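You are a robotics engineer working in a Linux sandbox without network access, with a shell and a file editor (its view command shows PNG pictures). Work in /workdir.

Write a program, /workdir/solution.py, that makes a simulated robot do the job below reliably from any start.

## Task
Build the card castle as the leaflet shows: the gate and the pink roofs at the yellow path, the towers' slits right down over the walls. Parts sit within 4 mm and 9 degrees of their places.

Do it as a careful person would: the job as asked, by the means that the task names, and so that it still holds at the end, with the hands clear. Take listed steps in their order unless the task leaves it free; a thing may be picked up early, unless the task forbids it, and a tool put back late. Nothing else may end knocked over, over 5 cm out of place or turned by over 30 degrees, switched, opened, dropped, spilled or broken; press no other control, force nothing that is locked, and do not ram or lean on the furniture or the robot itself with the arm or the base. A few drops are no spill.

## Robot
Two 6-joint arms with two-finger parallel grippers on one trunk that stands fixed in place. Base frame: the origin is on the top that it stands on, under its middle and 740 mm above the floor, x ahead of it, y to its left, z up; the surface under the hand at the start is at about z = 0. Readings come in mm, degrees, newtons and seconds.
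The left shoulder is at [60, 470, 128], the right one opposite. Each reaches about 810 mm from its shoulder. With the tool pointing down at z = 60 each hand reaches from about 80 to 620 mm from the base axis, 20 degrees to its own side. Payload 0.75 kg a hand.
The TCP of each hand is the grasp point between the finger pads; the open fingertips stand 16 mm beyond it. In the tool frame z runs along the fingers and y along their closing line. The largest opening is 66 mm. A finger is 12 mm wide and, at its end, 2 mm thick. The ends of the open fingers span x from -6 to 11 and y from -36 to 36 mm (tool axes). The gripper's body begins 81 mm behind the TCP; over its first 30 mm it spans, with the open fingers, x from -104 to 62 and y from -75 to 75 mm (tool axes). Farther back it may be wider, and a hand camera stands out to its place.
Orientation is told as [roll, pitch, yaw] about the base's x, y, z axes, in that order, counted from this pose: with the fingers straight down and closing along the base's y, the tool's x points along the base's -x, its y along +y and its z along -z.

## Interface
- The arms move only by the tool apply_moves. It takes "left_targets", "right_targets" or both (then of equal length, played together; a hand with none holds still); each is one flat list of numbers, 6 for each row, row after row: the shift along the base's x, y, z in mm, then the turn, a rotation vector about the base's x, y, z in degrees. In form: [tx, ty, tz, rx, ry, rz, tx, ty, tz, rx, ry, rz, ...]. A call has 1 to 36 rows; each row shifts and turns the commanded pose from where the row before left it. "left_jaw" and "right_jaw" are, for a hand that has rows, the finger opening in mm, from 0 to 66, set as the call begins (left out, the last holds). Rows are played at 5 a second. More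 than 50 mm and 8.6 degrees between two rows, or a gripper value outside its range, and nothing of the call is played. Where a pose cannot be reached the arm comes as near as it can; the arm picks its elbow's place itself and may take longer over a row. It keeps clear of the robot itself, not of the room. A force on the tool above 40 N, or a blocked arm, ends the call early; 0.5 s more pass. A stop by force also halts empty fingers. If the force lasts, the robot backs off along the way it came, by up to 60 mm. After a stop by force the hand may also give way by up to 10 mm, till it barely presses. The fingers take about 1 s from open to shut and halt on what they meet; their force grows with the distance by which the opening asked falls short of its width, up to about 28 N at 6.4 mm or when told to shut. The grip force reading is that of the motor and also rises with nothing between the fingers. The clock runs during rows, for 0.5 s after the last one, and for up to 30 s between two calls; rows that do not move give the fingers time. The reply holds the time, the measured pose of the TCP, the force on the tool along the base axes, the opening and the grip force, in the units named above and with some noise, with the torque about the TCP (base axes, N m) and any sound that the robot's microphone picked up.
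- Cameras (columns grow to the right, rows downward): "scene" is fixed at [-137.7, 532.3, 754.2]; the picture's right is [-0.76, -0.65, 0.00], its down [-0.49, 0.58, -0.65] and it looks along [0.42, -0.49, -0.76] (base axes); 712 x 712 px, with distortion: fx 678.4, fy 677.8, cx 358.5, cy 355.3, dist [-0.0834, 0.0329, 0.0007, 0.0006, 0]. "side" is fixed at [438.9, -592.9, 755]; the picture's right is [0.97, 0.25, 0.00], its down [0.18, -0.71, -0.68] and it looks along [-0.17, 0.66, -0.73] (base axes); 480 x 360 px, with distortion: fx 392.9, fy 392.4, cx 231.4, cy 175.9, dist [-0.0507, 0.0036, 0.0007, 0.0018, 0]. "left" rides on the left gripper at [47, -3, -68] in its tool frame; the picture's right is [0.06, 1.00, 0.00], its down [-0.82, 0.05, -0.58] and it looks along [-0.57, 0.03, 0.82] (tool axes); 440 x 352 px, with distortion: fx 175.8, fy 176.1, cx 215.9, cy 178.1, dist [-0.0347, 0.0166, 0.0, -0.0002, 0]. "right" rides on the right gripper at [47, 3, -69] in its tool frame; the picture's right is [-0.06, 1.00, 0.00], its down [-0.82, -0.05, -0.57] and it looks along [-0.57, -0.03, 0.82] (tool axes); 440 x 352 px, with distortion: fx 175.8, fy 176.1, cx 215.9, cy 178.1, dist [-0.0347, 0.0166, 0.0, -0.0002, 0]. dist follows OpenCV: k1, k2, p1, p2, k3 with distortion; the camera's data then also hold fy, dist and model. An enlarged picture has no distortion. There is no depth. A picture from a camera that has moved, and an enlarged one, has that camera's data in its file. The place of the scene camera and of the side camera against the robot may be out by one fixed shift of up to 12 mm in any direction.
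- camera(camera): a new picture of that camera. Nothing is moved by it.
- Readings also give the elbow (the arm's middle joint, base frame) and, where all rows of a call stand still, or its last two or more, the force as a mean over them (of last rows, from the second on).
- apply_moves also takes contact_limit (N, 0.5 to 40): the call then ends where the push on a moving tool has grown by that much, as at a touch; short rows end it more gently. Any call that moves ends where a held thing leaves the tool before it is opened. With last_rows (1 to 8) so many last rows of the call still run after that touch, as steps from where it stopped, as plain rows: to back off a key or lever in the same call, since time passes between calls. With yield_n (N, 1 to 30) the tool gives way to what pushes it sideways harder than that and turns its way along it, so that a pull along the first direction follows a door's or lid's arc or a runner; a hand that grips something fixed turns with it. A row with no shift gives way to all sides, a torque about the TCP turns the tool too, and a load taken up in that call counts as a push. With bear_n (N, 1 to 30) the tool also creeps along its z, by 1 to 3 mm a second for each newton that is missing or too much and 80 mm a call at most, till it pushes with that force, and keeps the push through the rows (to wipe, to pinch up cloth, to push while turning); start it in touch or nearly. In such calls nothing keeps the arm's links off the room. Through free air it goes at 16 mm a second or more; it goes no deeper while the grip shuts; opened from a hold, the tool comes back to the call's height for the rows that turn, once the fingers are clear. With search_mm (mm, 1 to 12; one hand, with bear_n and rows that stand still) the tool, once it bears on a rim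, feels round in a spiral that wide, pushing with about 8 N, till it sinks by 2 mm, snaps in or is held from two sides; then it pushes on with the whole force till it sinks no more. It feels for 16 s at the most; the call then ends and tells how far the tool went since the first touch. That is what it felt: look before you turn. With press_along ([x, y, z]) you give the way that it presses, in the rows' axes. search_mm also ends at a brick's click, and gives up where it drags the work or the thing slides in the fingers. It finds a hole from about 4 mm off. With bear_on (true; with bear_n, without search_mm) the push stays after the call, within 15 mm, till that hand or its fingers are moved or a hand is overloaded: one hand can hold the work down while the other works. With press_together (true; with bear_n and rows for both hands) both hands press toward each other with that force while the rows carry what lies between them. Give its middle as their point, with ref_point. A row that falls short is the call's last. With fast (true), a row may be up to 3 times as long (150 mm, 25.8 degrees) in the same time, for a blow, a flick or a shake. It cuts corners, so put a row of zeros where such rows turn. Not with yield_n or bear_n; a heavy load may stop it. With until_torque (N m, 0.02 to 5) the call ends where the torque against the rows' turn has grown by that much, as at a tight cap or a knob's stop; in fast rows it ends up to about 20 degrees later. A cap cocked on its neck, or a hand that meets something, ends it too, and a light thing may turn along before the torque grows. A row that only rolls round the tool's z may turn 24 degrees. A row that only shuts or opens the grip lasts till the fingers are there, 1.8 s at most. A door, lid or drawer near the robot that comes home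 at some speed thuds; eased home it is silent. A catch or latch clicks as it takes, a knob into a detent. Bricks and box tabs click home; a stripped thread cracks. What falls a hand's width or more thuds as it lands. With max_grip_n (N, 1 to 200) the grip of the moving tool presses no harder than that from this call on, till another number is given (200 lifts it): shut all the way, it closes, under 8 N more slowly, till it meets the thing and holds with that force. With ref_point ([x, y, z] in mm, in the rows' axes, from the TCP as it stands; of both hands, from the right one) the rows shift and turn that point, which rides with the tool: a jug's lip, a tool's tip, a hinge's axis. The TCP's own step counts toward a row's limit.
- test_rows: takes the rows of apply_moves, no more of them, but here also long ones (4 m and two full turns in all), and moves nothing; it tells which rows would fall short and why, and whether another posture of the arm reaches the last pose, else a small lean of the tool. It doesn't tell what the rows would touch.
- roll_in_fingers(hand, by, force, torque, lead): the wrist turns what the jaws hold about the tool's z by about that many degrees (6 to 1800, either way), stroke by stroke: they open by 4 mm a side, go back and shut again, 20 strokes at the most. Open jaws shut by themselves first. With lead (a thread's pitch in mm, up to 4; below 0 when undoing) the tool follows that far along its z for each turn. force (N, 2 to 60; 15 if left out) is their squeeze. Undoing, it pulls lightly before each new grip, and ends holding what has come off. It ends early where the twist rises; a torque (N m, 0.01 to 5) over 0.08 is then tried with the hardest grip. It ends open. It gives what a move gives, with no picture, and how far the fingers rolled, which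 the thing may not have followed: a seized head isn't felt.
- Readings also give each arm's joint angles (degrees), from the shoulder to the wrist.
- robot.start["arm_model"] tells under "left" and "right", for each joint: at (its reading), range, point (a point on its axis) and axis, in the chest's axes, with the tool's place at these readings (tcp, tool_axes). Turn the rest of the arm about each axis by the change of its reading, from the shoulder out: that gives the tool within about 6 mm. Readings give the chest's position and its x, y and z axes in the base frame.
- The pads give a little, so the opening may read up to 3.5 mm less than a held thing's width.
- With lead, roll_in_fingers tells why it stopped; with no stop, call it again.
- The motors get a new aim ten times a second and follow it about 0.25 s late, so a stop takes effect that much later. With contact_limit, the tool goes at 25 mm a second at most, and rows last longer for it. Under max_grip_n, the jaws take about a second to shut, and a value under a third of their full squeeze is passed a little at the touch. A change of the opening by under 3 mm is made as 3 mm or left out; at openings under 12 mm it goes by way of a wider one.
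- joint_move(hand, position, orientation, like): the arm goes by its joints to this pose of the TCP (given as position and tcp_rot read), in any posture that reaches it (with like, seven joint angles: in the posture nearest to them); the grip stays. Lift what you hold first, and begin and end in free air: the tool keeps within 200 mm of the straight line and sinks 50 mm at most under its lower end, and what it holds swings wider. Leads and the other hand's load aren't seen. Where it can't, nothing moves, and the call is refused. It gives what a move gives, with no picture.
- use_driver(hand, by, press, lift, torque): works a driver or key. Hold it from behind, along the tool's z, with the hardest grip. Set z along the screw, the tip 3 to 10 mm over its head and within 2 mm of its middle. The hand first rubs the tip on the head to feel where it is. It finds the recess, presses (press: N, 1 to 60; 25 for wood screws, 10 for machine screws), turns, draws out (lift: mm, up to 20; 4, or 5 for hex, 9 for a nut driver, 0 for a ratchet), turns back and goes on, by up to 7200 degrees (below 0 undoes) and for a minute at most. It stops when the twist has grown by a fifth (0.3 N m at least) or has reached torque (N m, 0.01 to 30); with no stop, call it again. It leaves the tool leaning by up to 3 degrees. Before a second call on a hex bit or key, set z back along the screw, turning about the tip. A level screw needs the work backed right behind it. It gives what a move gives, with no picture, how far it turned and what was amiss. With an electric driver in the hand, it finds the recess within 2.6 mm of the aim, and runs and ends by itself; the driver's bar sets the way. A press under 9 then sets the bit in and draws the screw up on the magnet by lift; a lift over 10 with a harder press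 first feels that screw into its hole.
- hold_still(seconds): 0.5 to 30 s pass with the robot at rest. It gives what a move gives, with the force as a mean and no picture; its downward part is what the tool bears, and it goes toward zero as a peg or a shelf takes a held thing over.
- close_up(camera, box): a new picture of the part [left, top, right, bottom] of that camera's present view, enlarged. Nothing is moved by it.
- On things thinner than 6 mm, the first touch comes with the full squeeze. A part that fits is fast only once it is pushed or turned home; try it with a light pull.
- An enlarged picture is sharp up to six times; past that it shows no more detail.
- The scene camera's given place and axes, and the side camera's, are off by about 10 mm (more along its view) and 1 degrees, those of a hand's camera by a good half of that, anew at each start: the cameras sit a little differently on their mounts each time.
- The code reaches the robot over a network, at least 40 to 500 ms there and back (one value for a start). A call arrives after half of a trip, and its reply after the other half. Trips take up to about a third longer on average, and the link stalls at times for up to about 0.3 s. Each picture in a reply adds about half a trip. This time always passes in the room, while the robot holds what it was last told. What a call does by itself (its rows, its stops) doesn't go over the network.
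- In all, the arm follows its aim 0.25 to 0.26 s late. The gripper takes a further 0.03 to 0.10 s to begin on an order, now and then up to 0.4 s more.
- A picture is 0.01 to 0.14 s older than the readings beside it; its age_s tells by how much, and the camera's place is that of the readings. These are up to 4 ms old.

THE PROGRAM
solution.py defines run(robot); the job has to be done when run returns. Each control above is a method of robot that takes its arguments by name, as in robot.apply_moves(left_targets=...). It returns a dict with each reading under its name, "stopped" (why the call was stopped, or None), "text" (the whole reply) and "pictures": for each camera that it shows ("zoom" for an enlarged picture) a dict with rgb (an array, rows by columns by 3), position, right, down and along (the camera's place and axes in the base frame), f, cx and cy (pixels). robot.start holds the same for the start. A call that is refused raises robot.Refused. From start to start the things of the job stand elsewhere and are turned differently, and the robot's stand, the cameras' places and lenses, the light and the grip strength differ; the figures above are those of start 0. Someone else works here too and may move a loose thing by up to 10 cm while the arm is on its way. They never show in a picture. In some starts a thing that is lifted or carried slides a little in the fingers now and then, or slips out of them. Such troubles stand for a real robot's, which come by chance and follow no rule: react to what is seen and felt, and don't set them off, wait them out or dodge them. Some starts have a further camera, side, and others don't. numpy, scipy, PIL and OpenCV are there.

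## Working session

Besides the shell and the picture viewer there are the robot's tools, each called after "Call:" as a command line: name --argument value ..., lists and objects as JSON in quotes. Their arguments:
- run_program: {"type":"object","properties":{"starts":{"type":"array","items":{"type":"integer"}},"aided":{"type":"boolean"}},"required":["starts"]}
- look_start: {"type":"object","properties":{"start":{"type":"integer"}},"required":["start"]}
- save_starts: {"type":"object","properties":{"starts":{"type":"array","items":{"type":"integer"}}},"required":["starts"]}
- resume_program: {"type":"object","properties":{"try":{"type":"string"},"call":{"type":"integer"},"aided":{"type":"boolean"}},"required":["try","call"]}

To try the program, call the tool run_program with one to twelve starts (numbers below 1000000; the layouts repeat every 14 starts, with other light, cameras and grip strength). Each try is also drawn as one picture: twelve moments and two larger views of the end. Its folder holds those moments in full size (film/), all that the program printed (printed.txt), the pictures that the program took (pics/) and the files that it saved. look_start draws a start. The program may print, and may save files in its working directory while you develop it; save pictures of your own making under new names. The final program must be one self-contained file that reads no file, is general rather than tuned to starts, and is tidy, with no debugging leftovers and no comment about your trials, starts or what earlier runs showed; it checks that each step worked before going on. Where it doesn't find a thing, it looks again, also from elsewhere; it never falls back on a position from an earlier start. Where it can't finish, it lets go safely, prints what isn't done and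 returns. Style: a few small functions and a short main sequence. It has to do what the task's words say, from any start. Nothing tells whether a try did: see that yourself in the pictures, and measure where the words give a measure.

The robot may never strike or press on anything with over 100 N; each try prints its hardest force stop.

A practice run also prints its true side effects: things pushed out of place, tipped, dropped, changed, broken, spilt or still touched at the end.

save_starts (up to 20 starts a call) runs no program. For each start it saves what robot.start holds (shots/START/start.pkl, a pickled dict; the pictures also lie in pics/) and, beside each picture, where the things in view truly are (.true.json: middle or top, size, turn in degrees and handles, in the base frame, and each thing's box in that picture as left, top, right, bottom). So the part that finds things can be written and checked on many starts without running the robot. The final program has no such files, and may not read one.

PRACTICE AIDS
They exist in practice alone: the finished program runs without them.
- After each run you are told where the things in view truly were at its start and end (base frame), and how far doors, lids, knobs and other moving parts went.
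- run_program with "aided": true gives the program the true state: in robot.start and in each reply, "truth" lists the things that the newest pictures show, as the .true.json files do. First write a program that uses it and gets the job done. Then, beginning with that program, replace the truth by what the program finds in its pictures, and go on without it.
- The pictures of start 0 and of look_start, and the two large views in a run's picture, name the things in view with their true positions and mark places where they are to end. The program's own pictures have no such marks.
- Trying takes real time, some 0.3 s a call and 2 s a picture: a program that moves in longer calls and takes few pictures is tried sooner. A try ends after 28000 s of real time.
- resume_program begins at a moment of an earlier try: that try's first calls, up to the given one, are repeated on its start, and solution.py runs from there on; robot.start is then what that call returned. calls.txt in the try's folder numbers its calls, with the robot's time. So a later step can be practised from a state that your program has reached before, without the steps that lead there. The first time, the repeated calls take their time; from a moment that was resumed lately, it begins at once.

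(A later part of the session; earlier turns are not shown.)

View /tmp/m0.png

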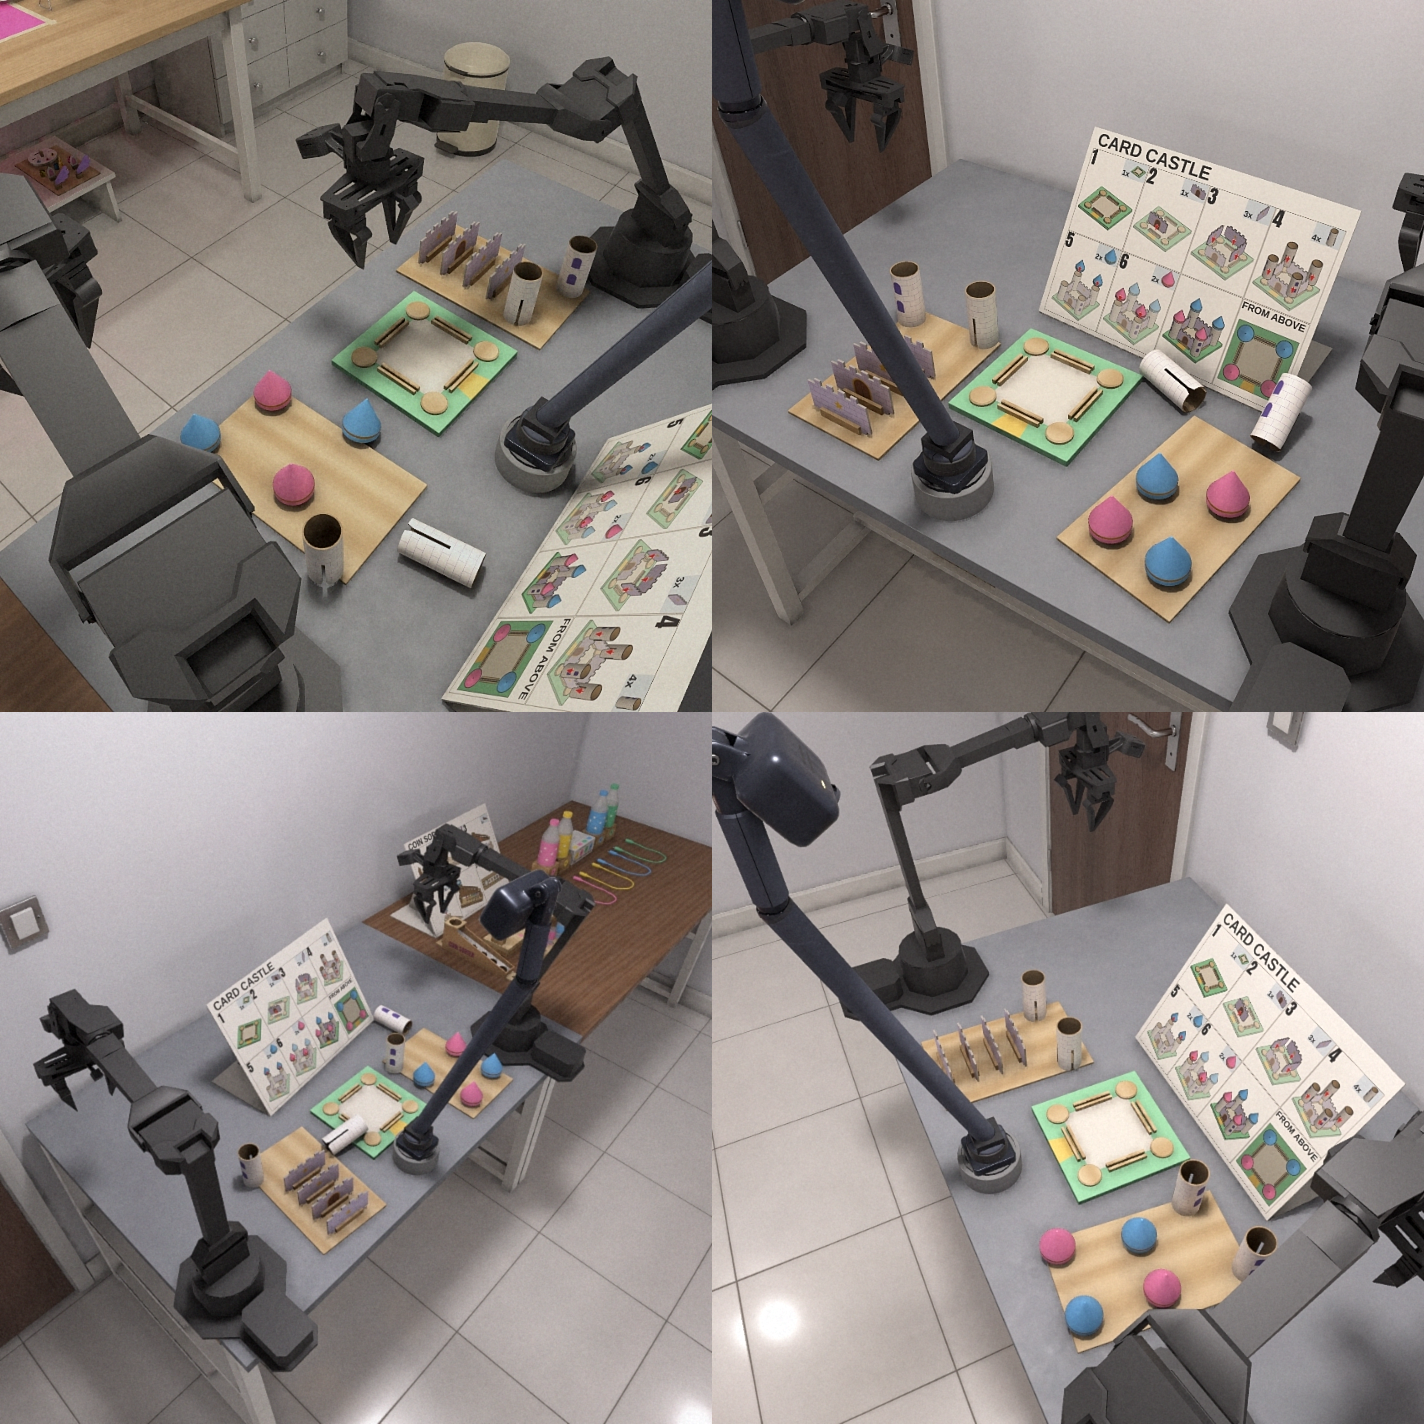

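View /tmp/m1.png

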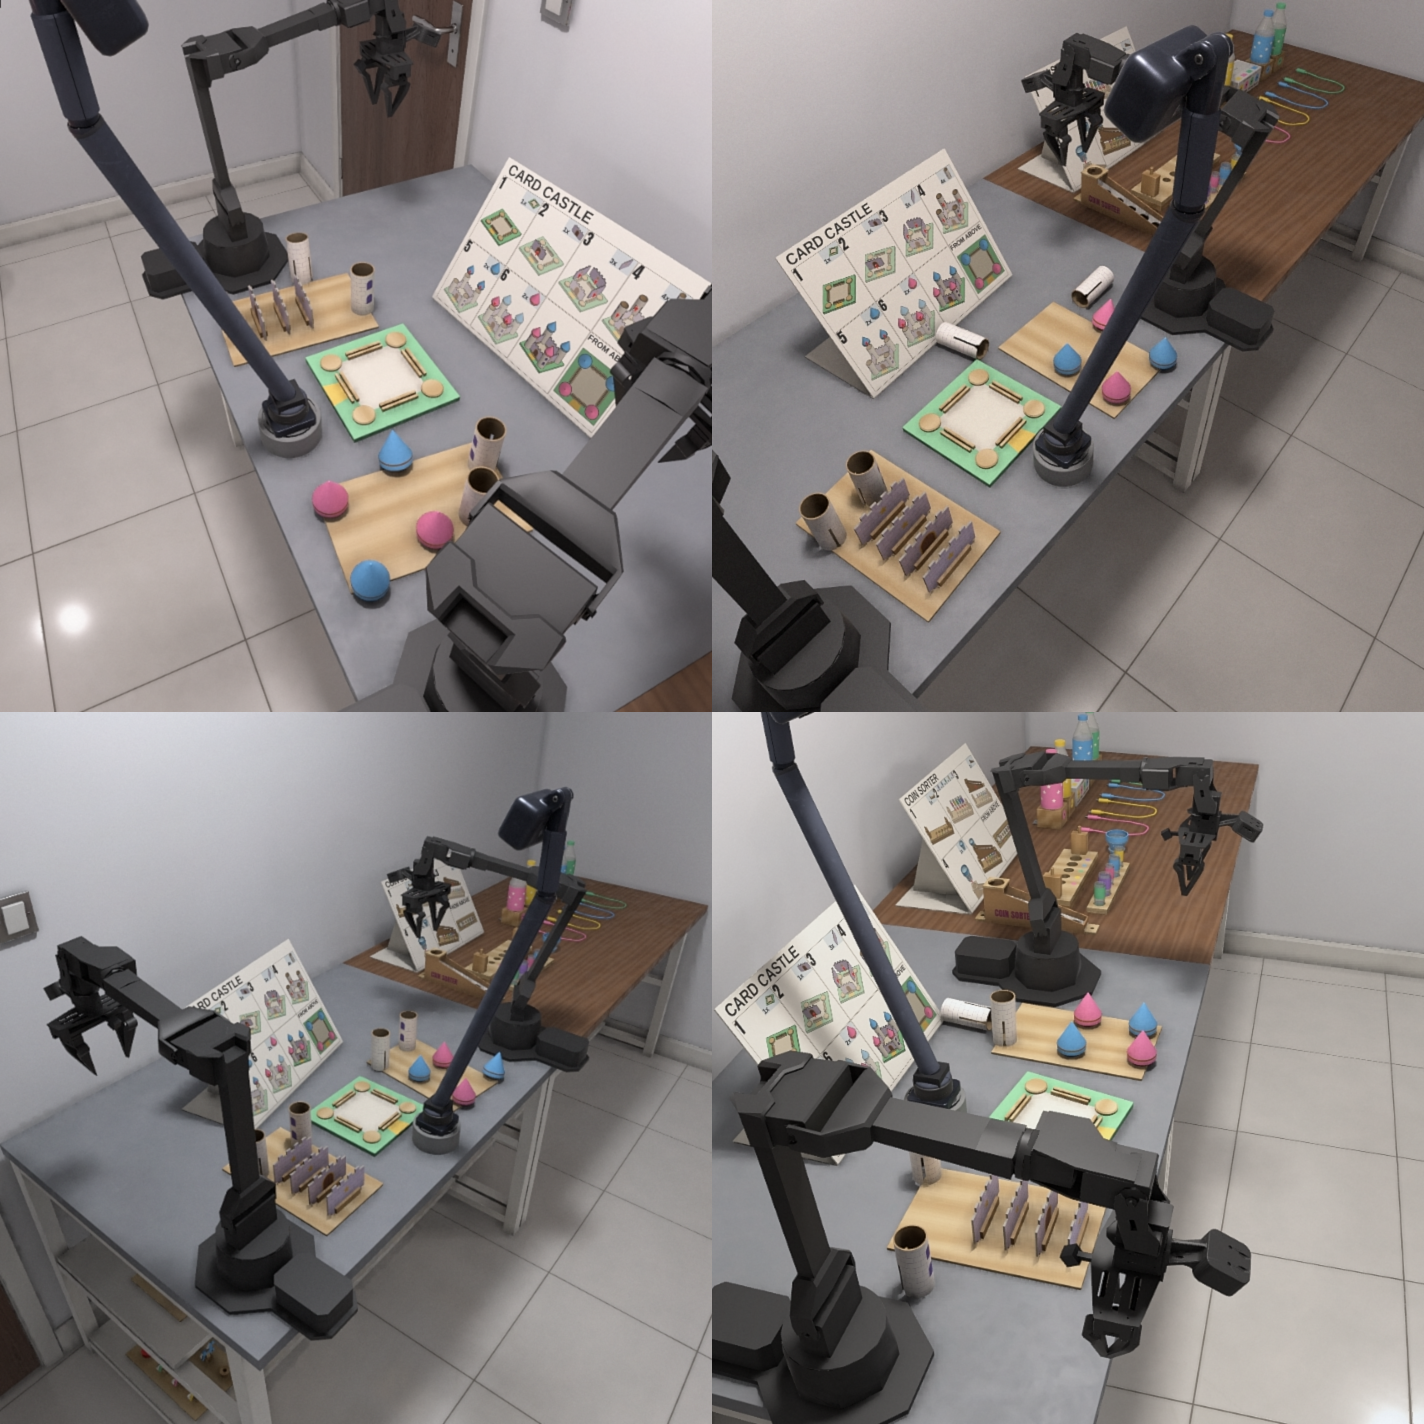

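View /tmp/m2.png

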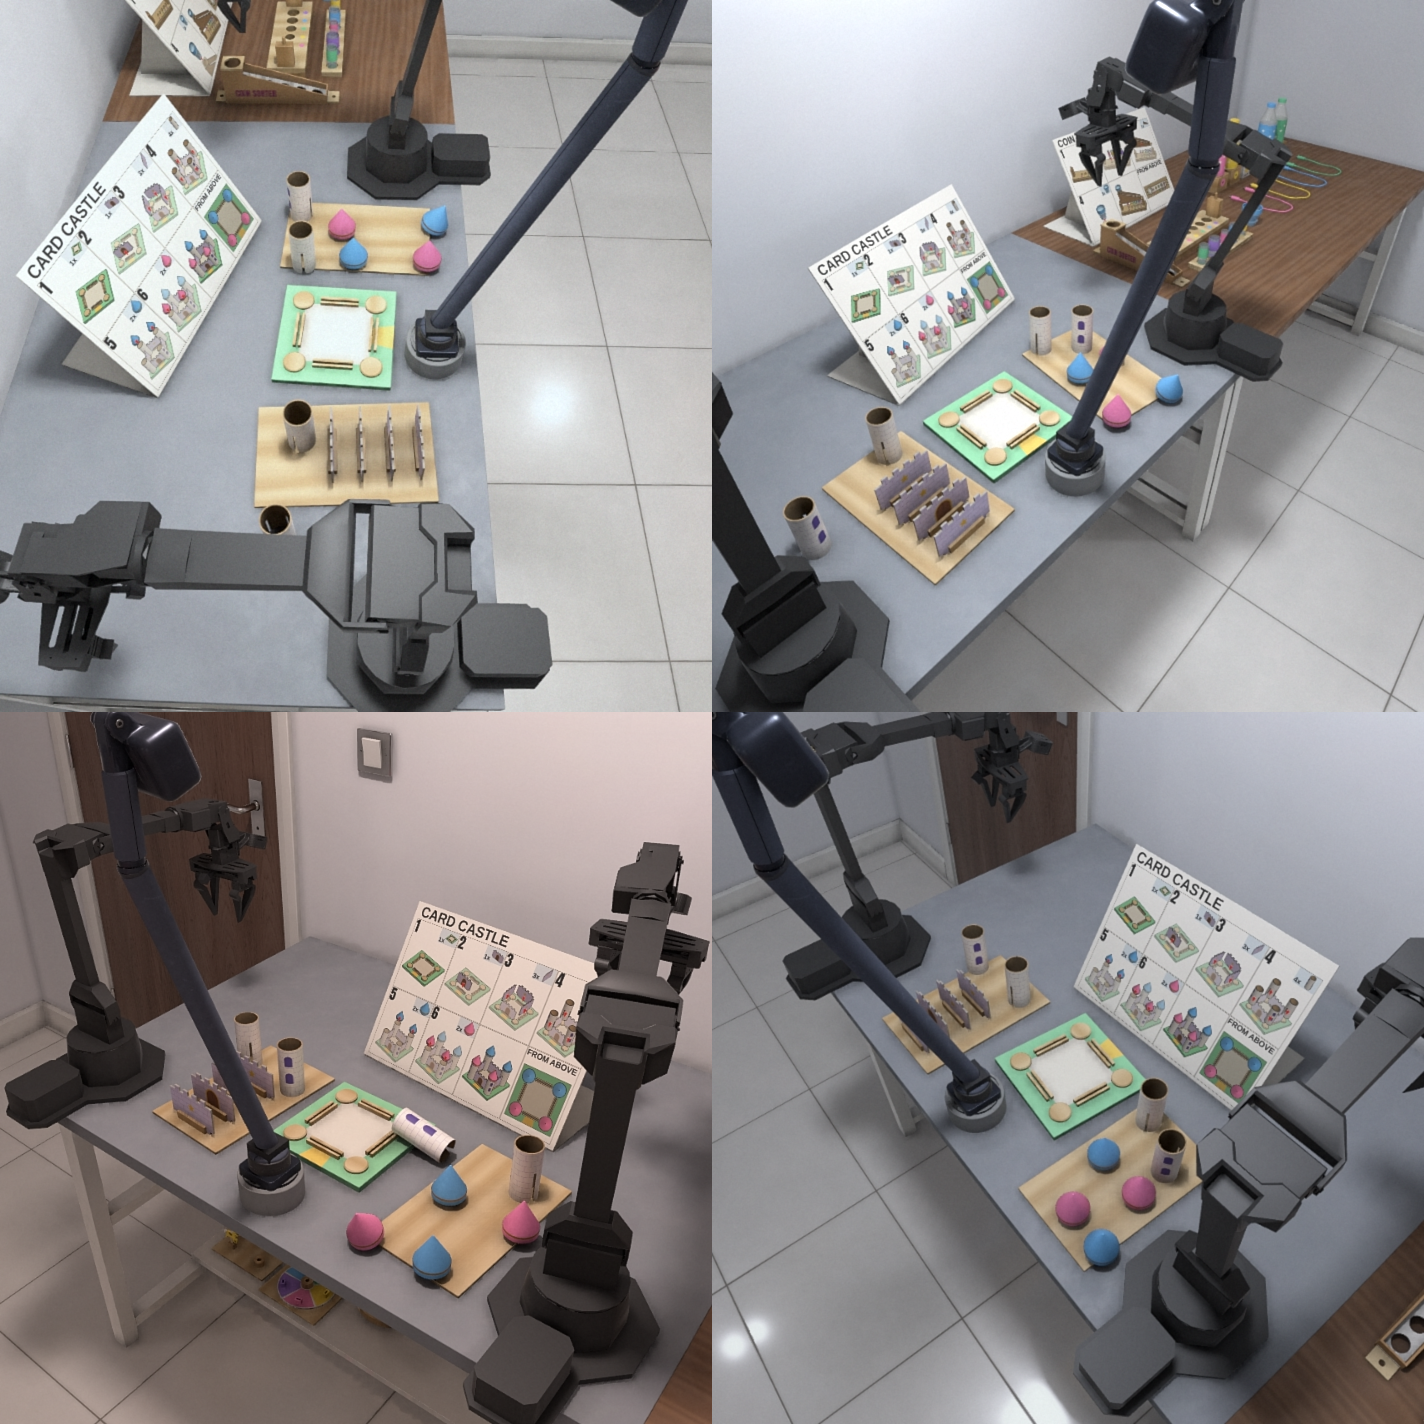

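View /tmp/m3.png

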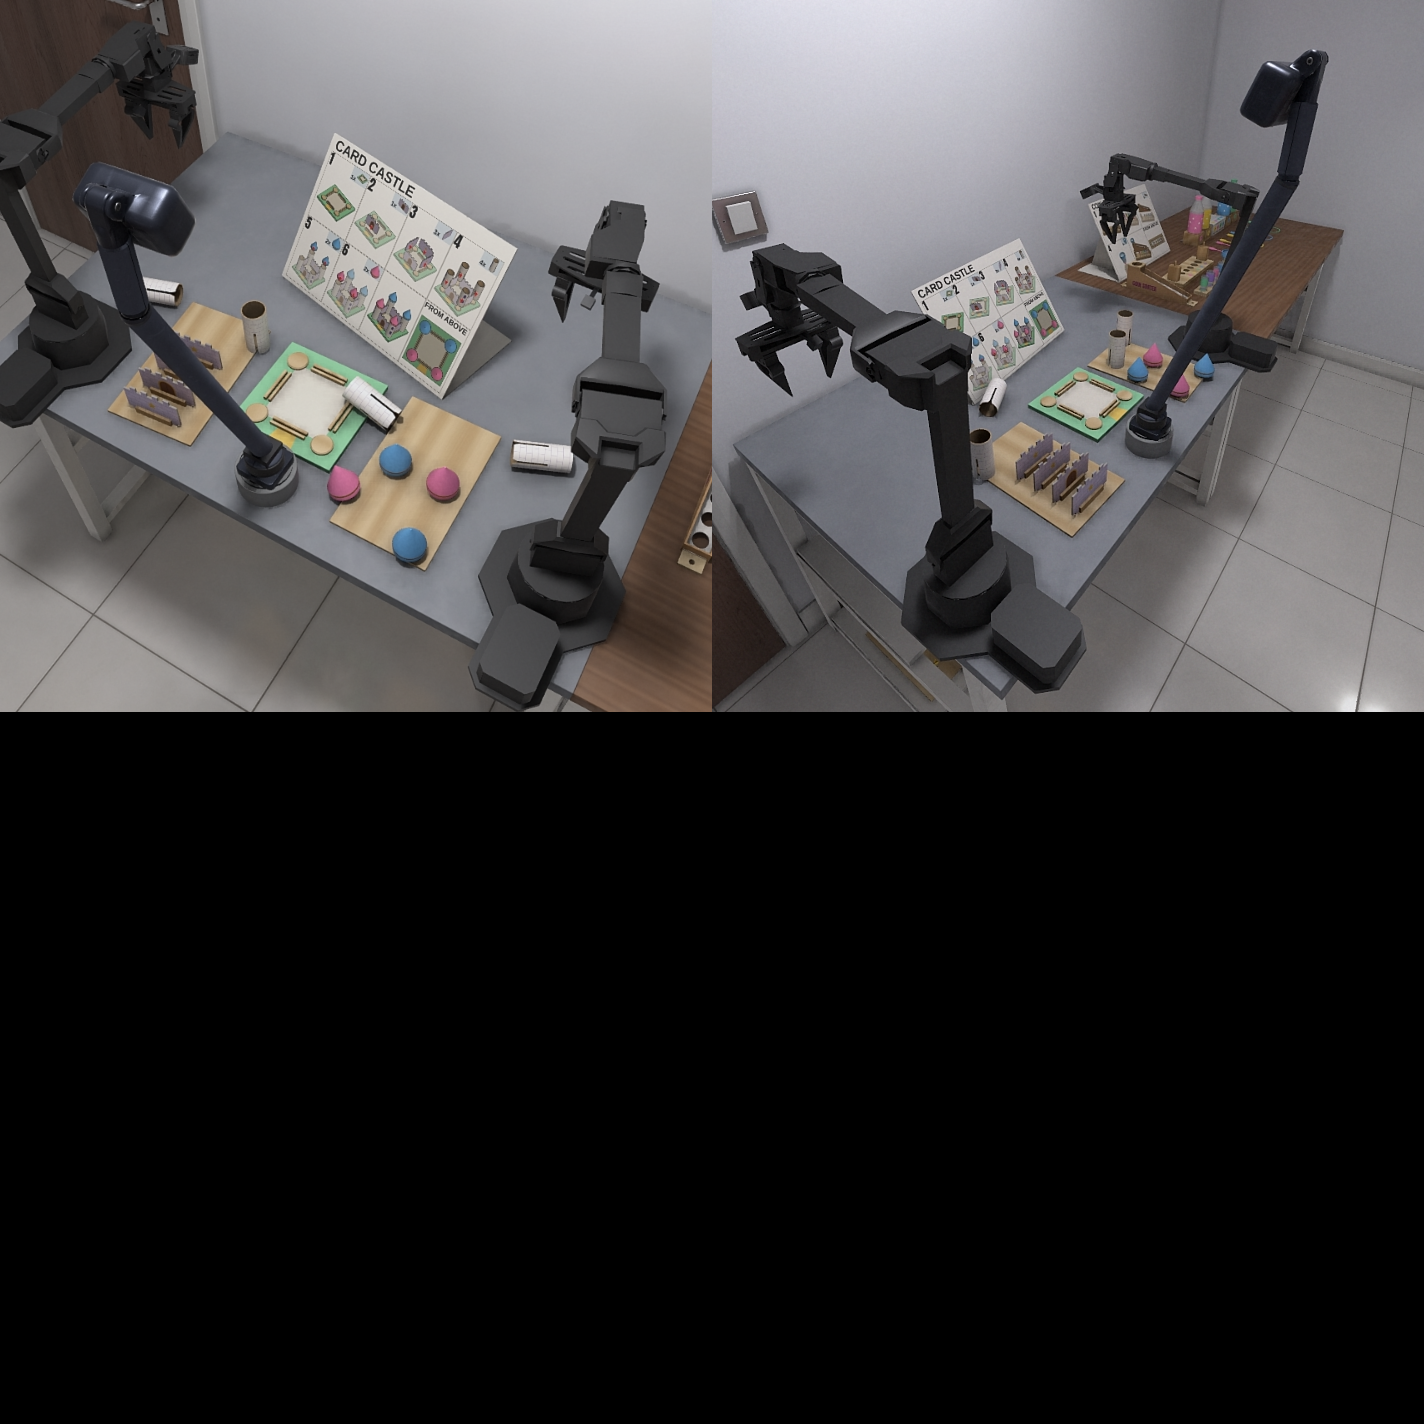

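```bash
cd /workdir; cat > solution.py <<'E'
import numpy as np, pickle
from PIL import Image
def run(robot):
    print(robot.start.get('truth'))
    print([m for m in dir(robot) if not m.startswith('_')])
    boxes={'leaf':[320,120,660,420],'leaf_a':[370,140,510,280],'leaf_b':[490,180,640,320],'leaf_c':[330,230,480,370],'leaf_d':[450,290,600,420],'base':[230,310,440,480],'walls':[70,310,260,470],'tower':[420,340,510,430],'tower2':[160,250,300,350],'roofs':[370,440,550,600]}
    for k,b in boxes.items():
        r=robot.close_up(camera='scene',box=b)
        p=r['pictures']['zoom']
        print(k,p['rgb'].shape,{a:b for a,b in p.items() if a!='rgb'}, r.keys())
        Image.fromarray(p['rgb']).save(f'z_{k}.png')
    print(r['text'])
E
```

```text
(no output)
```

Call:
run_program --starts '[1]' --aided true

```text
start 1: the program ran to its end; ended at 7 s after 10 calls; force stops 0; side effects: none; picture: runs/002_start1/film.png
truly, at the start (base frame, mm): castle base middle [210.0, -4.0, 10.0], turned -92.0 degrees; gate wall middle [55.0, 200.0, 38.0], turned -90.0 degrees; slit tower middle [239.0, 270.0, 54.0], turned -45.0 degrees; pink tower roof middle [44.0, -201.0, 39.0], turned 79.0 degrees; castle wall middle [100.0, 200.0, 38.0], turned -90.0 degrees; slit tower middle [257.0, 141.0, 54.0], turned 93.0 degrees; pink tower roof middle [153.0, -305.0, 39.0], turned -18.0 degrees; castle wall middle [145.0, 200.0, 38.0], turned -90.0 degrees; slit tower middle [309.0, -152.0, 22.0], turned 158.0 degrees; blue tower roof middle [28.0, -286.0, 39.0], turned 79.0 degrees; castle wall middle [10.0, 200.0, 38.0], turned -90.0 degrees; slit tower middle [307.0, -313.0, 44.0], turned -93.0 degrees; blue tower roof middle [133.0, -218.0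, 39.0], turned 79.0 degrees; coin chute middle [330.0, -695.0, 46.0], turned 180.0 degrees; tower board middle [125.0, -260.0, 3.0], turned -101.0 degrees; castle leaflet middle [443.0, -105.0, 133.0], turned -94.0 degrees
truly, at the end (base frame, mm): castle base middle [210.0, -4.0, 10.0], turned -92.0 degrees; gate wall middle [55.0, 200.0, 38.0], turned -90.0 degrees; slit tower middle [239.0, 270.0, 54.0], turned -45.0 degrees; pink tower roof middle [44.0, -201.0, 39.0], turned 79.0 degrees; castle wall middle [100.0, 200.0, 38.0], turned -90.0 degrees; slit tower middle [257.0, 141.0, 54.0], turned 93.0 degrees; pink tower roof middle [153.0, -305.0, 39.0], turned -18.0 degrees; castle wall middle [145.0, 200.0, 38.0], turned -90.0 degrees; slit tower middle [309.0, -152.0, 22.0], turned 158.0 degrees; blue tower roof middle [28.0, -286.0, 39.0], turned 79.0 degrees; castle wall middle [10.0, 200.0, 38.0], turned -90.0 degrees; slit tower middle [307.0, -313.0, 44.0], turned -93.0 degrees; blue tower roof middle [133.0, -218.0, 39.0], turned 79.0 degrees; coin chute middle [330.0, -695.0, 46.0], turned 180.0 degrees; tower board middle [125.0, -260.0, 3.0], turned -101.0 degrees; castle leaflet middle [443.0, -105.0, 133.0], turned -94.0 degrees
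.2, -479.5,  787.9]), 'right': array([ 0.5311, -0.8473,  0.    ]), 'down': array([-0.5479, -0.3434, -0.7628]), 'along': array([ 0.6464,  0.4051, -0.6466]), 'f': 3872.5, 'cx': 135.1, 'cy': 619.0, 'age_s': 0.047} dict_keys(['stopped', 'text', '4.73 times; it has an f, cx and cy of its own', 'truth', 'pictures'])
leaf_d (712, 712, 3) {'position': array([-506.2, -479.5,  787.9]), 'right': array([ 0.5311, -0.8473,  0.    ]), 'down': array([-0.5479, -0.3434, -0.7628]), 'along': array([ 0.6464,  0.4051, -0.6466]), 'f': 3842.6, 'cx': -430.0, 'cy': 357.7, 'age_s': 0.027} dict_keys(['stopped', 'text', '4.69 times; it has an f, cx and cy of its own', 'truth', 'pictures'])
base (712, 712, 3) {'position': array([-506.2, -479.5,  787.9]), 'right': array([ 0.5311, -0.8473,  0.    ]), 'down': array([-0.5479, -0.3434, -0.7628]), 'along': array([ 0.6464,  0.4051, -0.6466]), 'f': 2766.5, 'cx': 436.0, 'cy': 221.0, 'age_s': 0.018} dict_keys(['stopped', 'text', '3.38 times; it has an f, cx and cy of its own', 'truth', 'pictures'])
walls (712, 712, 3) {'position': array([-506.2, -479.5,  787.9]), 'right': array([ 0.5311, -0.8473,  0.    ]), 'down': array([-0.5479, -0.3434, -0.7628]), 'along': array([ 0.6464,  0.4051, -0.6466]), 'f': 3014.1, 'cx': 1075.3, 'cy': 226.7, 'age_s': 0.028} dict_keys(['stopped', 'text', '3.68 times; it has an f, cx and cy of its own', 'truth', 'pictures'])
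tower (712, 712, 3) {'position': array([-506.2, -479.5,  787.9]), 'right': array([ 0.5311, -0.8473,  0.    ]), 'down': array([-0.5479, -0.3434, -0.7628]), 'along': array([ 0.6464,  0.4051, -0.6466]), 'f': 6445.9, 'cx': -484.4, 'cy': 121.3, 'age_s': 0.025} dict_keys(['stopped', 'text', '7.87 times; it has an f, cx and cy of its own', 'truth', 'pictures'])
tower2 (712, 712, 3) {'position': array([-506.2, -479.5,  787.9]), 'right': array([ 0.5311, -0.8473,  0.    ]), 'down': array([-0.5479, -0.3434, -0.7628]), 'along': array([ 0.6464,  0.4051, -0.6466]), 'f': 4122.0, 'cx': 1006.5, 'cy': 636.6, 'age_s': 0.019} dict_keys(['stopped', 'text', '5.04 times; it has an f, cx and cy of its own', 'truth', 'pictures'])
roofs (712, 712, 3) {'position': array([-506.2, -479.5,  787.9]), 'right': array([ 0.5311, -0.8473,  0.    ]), 'down': array([-0.5479, -0.3434, -0.7628]), 'along': array([ 0.6464,  0.4051, -0.6466]), 'f': 3202.2, 'cx': -45.2, 'cy': -294.1, 'age_s': 0.049} dict_keys(['stopped', 'text', '3.91 times; it has an f, cx and cy of its own', 'truth', 'pictures'])
3.91 times; it has an f, cx and cy of its own
```

```bash
cd /workdir; ls -R runs/002_start1 | head -60; cut -c1-1500 runs/002_start1/printed.txt | head -5; cat runs/002_start1/calls.txt; cd runs/002_start1; cat > /workdir/mont.py <<'E'
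import sys
from PIL import Image
def mont(files,out,cols=2,size=None):
    ims=[Image.open(f).convert('RGB') for f in files]
    if size: ims=[i.resize((int(i.width*size/max(i.size)),int(i.height*size/max(i.size))),Image.LANCZOS) for i in ims]
    w=max(i.width for i in ims); h=max(i.height for i in ims)
    rows=(len(ims)+cols-1)//cols
    m=Image.new('RGB',(w*cols,h*rows))
    for k,i in enumerate(ims): m.paste(i,((k%cols)*w,(k//cols)*h))
    m.save(out)
if __name__=='__main__':
    mont(sys.argv[4:],sys.argv[1],int(sys.argv[2]),int(sys.argv[3]) or None)
E
python3 /workdir/mont.py /tmp/a.png 2 0 z_leaf_?.png;  python3 /workdir/mont.py /tmp/b.png 2 0 z_base.png z_walls.png z_tower.png z_tower2.png
```

```text
runs/002_start1:
calls.txt
film
film.png
pics
printed.txt
solution.py
z_base.png
z_leaf.png
z_leaf_a.png
z_leaf_b.png
z_leaf_c.png
z_leaf_d.png
z_roofs.png
z_tower.png
z_tower2.png
z_walls.png

runs/002_start1/film:
00_0s.png
01_0s.png
02_0s.png
03_5s.png
04_5s.png
05_5s.png
06_5s.png
07_5s.png
08_5s.png
09_7s.png
10_7s.png
11_7s.png

runs/002_start1/pics:
000_left.json
000_left.png
000_right.json
000_right.png
000_scene.json
000_scene.png
000_side.json
000_side.png
001_zoom.json
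001_zoom.png
002_zoom.json
002_zoom.png
003_zoom.json
003_zoom.png
004_zoom.json
004_zoom.png
005_zoom.json
005_zoom.png
006_zoom.json
006_zoom.png
007_zoom.json
007_zoom.png
008_zoom.json
008_zoom.png
010_zoom.json
010_zoom.png
011_zoom.json
[{'name': 'castle base', 'centre': [210.0, -4.0, 10.0], 'size': [200.0, 200.0, 20.0], 'yaw': -92.0, 'tilt': 0, 'foot_top_z': [0.0, 20.0]}, {'name': 'gate wall', 'centre': [55.0, 200.0, 38.0], 'size': [106.0, 3.0, 64.0], 'yaw': -90.0, 'tilt': 0, 'foot_top_z': [6.0, 70.0]}, {'name': 'slit tower', 'centre': [239.0, 270.0, 54.0], 'size': [44.0, 44.0, 95.0], 'yaw': -45.0, 'tilt': 0, 'foot_top_z': [6.0, 101.0]}, {'name': 'pink tower roof', 'centre': [44.0, -201.0, 39.0], 'size': [52.0, 52.0, 65.0], 'yaw': 79.0, 'tilt': 0, 'foot_top_z': [6.0, 71.0]}, {'name': 'castle wall', 'centre': [100.0, 200.0, 38.0], 'size': [106.0, 3.0, 64.0], 'yaw': -90.0, 'tilt': 0, 'foot_top_z': [6.0, 70.0]}, {'name': 'slit tower', 'centre': [257.0, 141.0, 54.0], 'size': [44.0, 44.0, 95.0], 'yaw': 93.0, 'tilt': 0, 'foot_top_z': [6.0, 101.0]}, {'name': 'pink tower roof', 'centre': [153.0, -305.0, 39.0], 'size': [52.0, 52.0, 65.0], 'yaw': -18.0, 'tilt': 0, 'foot_top_z': [6.0, 71.0]}, {'name': 'castle wall', 'centre': [145.0, 200.0, 38.0], 'size': [106.0, 3.0, 64.0], 'yaw': -90.0, 'tilt': 0, 'foot_top_z': [6.0, 70.0]}, {'name': 'slit tower', 'centre': [309.0, -152.0, 22.0], 'size': [44.0, 44.0, 95.0], 'yaw': 158.0, 'tilt': 90, 'foot_top_z': [-7.0, 51.0]}, {'name': 'blue tower roof', 'centre': [28.0, -286.0, 39.0], 'size': [52.0, 52.0, 65.0], 'yaw': 79.0, 'tilt': 0, 'foot_top_z': [6.0, 71.0]}, {'name': 'castle wall', 'centre': [10.0, 200.0, 38.0], 'size': [106.0, 3.0, 64.0], 'yaw': -90.0, 'tilt': 0, 'foot_top_z
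['Refused', 'start']
leaf (712, 712, 3) {'position': array([-506.2, -479.5,  787.9]), 'right': array([ 0.5311, -0.8473,  0.    ]), 'down': array([-0.5479, -0.3434, -0.7628]), 'along': array([ 0.6464,  0.4051, -0.6466]), 'f': 1686.7, 'cx': 80.0, 'cy': 535.6, 'age_s': 0.017} dict_keys(['stopped', 'text', '2.06 times; it has an f, cx and cy of its own', 'truth', 'pictures'])
leaf_a (712, 712, 3) {'position': array([-506.2, -479.5,  787.9]), 'right': array([ 0.5311, -0.8473,  0.    ]), 'down': array([-0.5479, -0.3434, -0.7628]), 'along': array([ 0.6464,  0.4051, -0.6466]), 'f': 4105.1, 'cx': -56.1, 'cy': 1090.4, 'age_s': 0.02} dict_keys(['stopped', 'text', '5.01 times; it has an f, cx and cy of its own', 'truth', 'pictures'])
leaf_b (712, 712, 3) {'position': array([-506.2, -479.5,  787.9]), 'right': array([ 0.5311, -0.8473,  0.    ]), 'down': array([-0.5479, -0.3434, -0.7628]), 'along': array([ 0.6464,  0.4051, -0.6466]), 'f': 3800.8, 'cx': -612.0, 'cy': 851.0, 'age_s': 0.047} dict_keys(['stopped', 'text', '4.64 times; it has an f, cx and cy of its own', 'truth', 'pictures'])
1 0.1 s close_up
2 0.9 s close_up
3 1.7 s close_up
4 2.5 s close_up
5 3.2 s close_up
6 3.9 s close_up
7 4.6 s close_up
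8 5.3 s close_up
9 6.0 s close_up
10 6.8 s close_up
```

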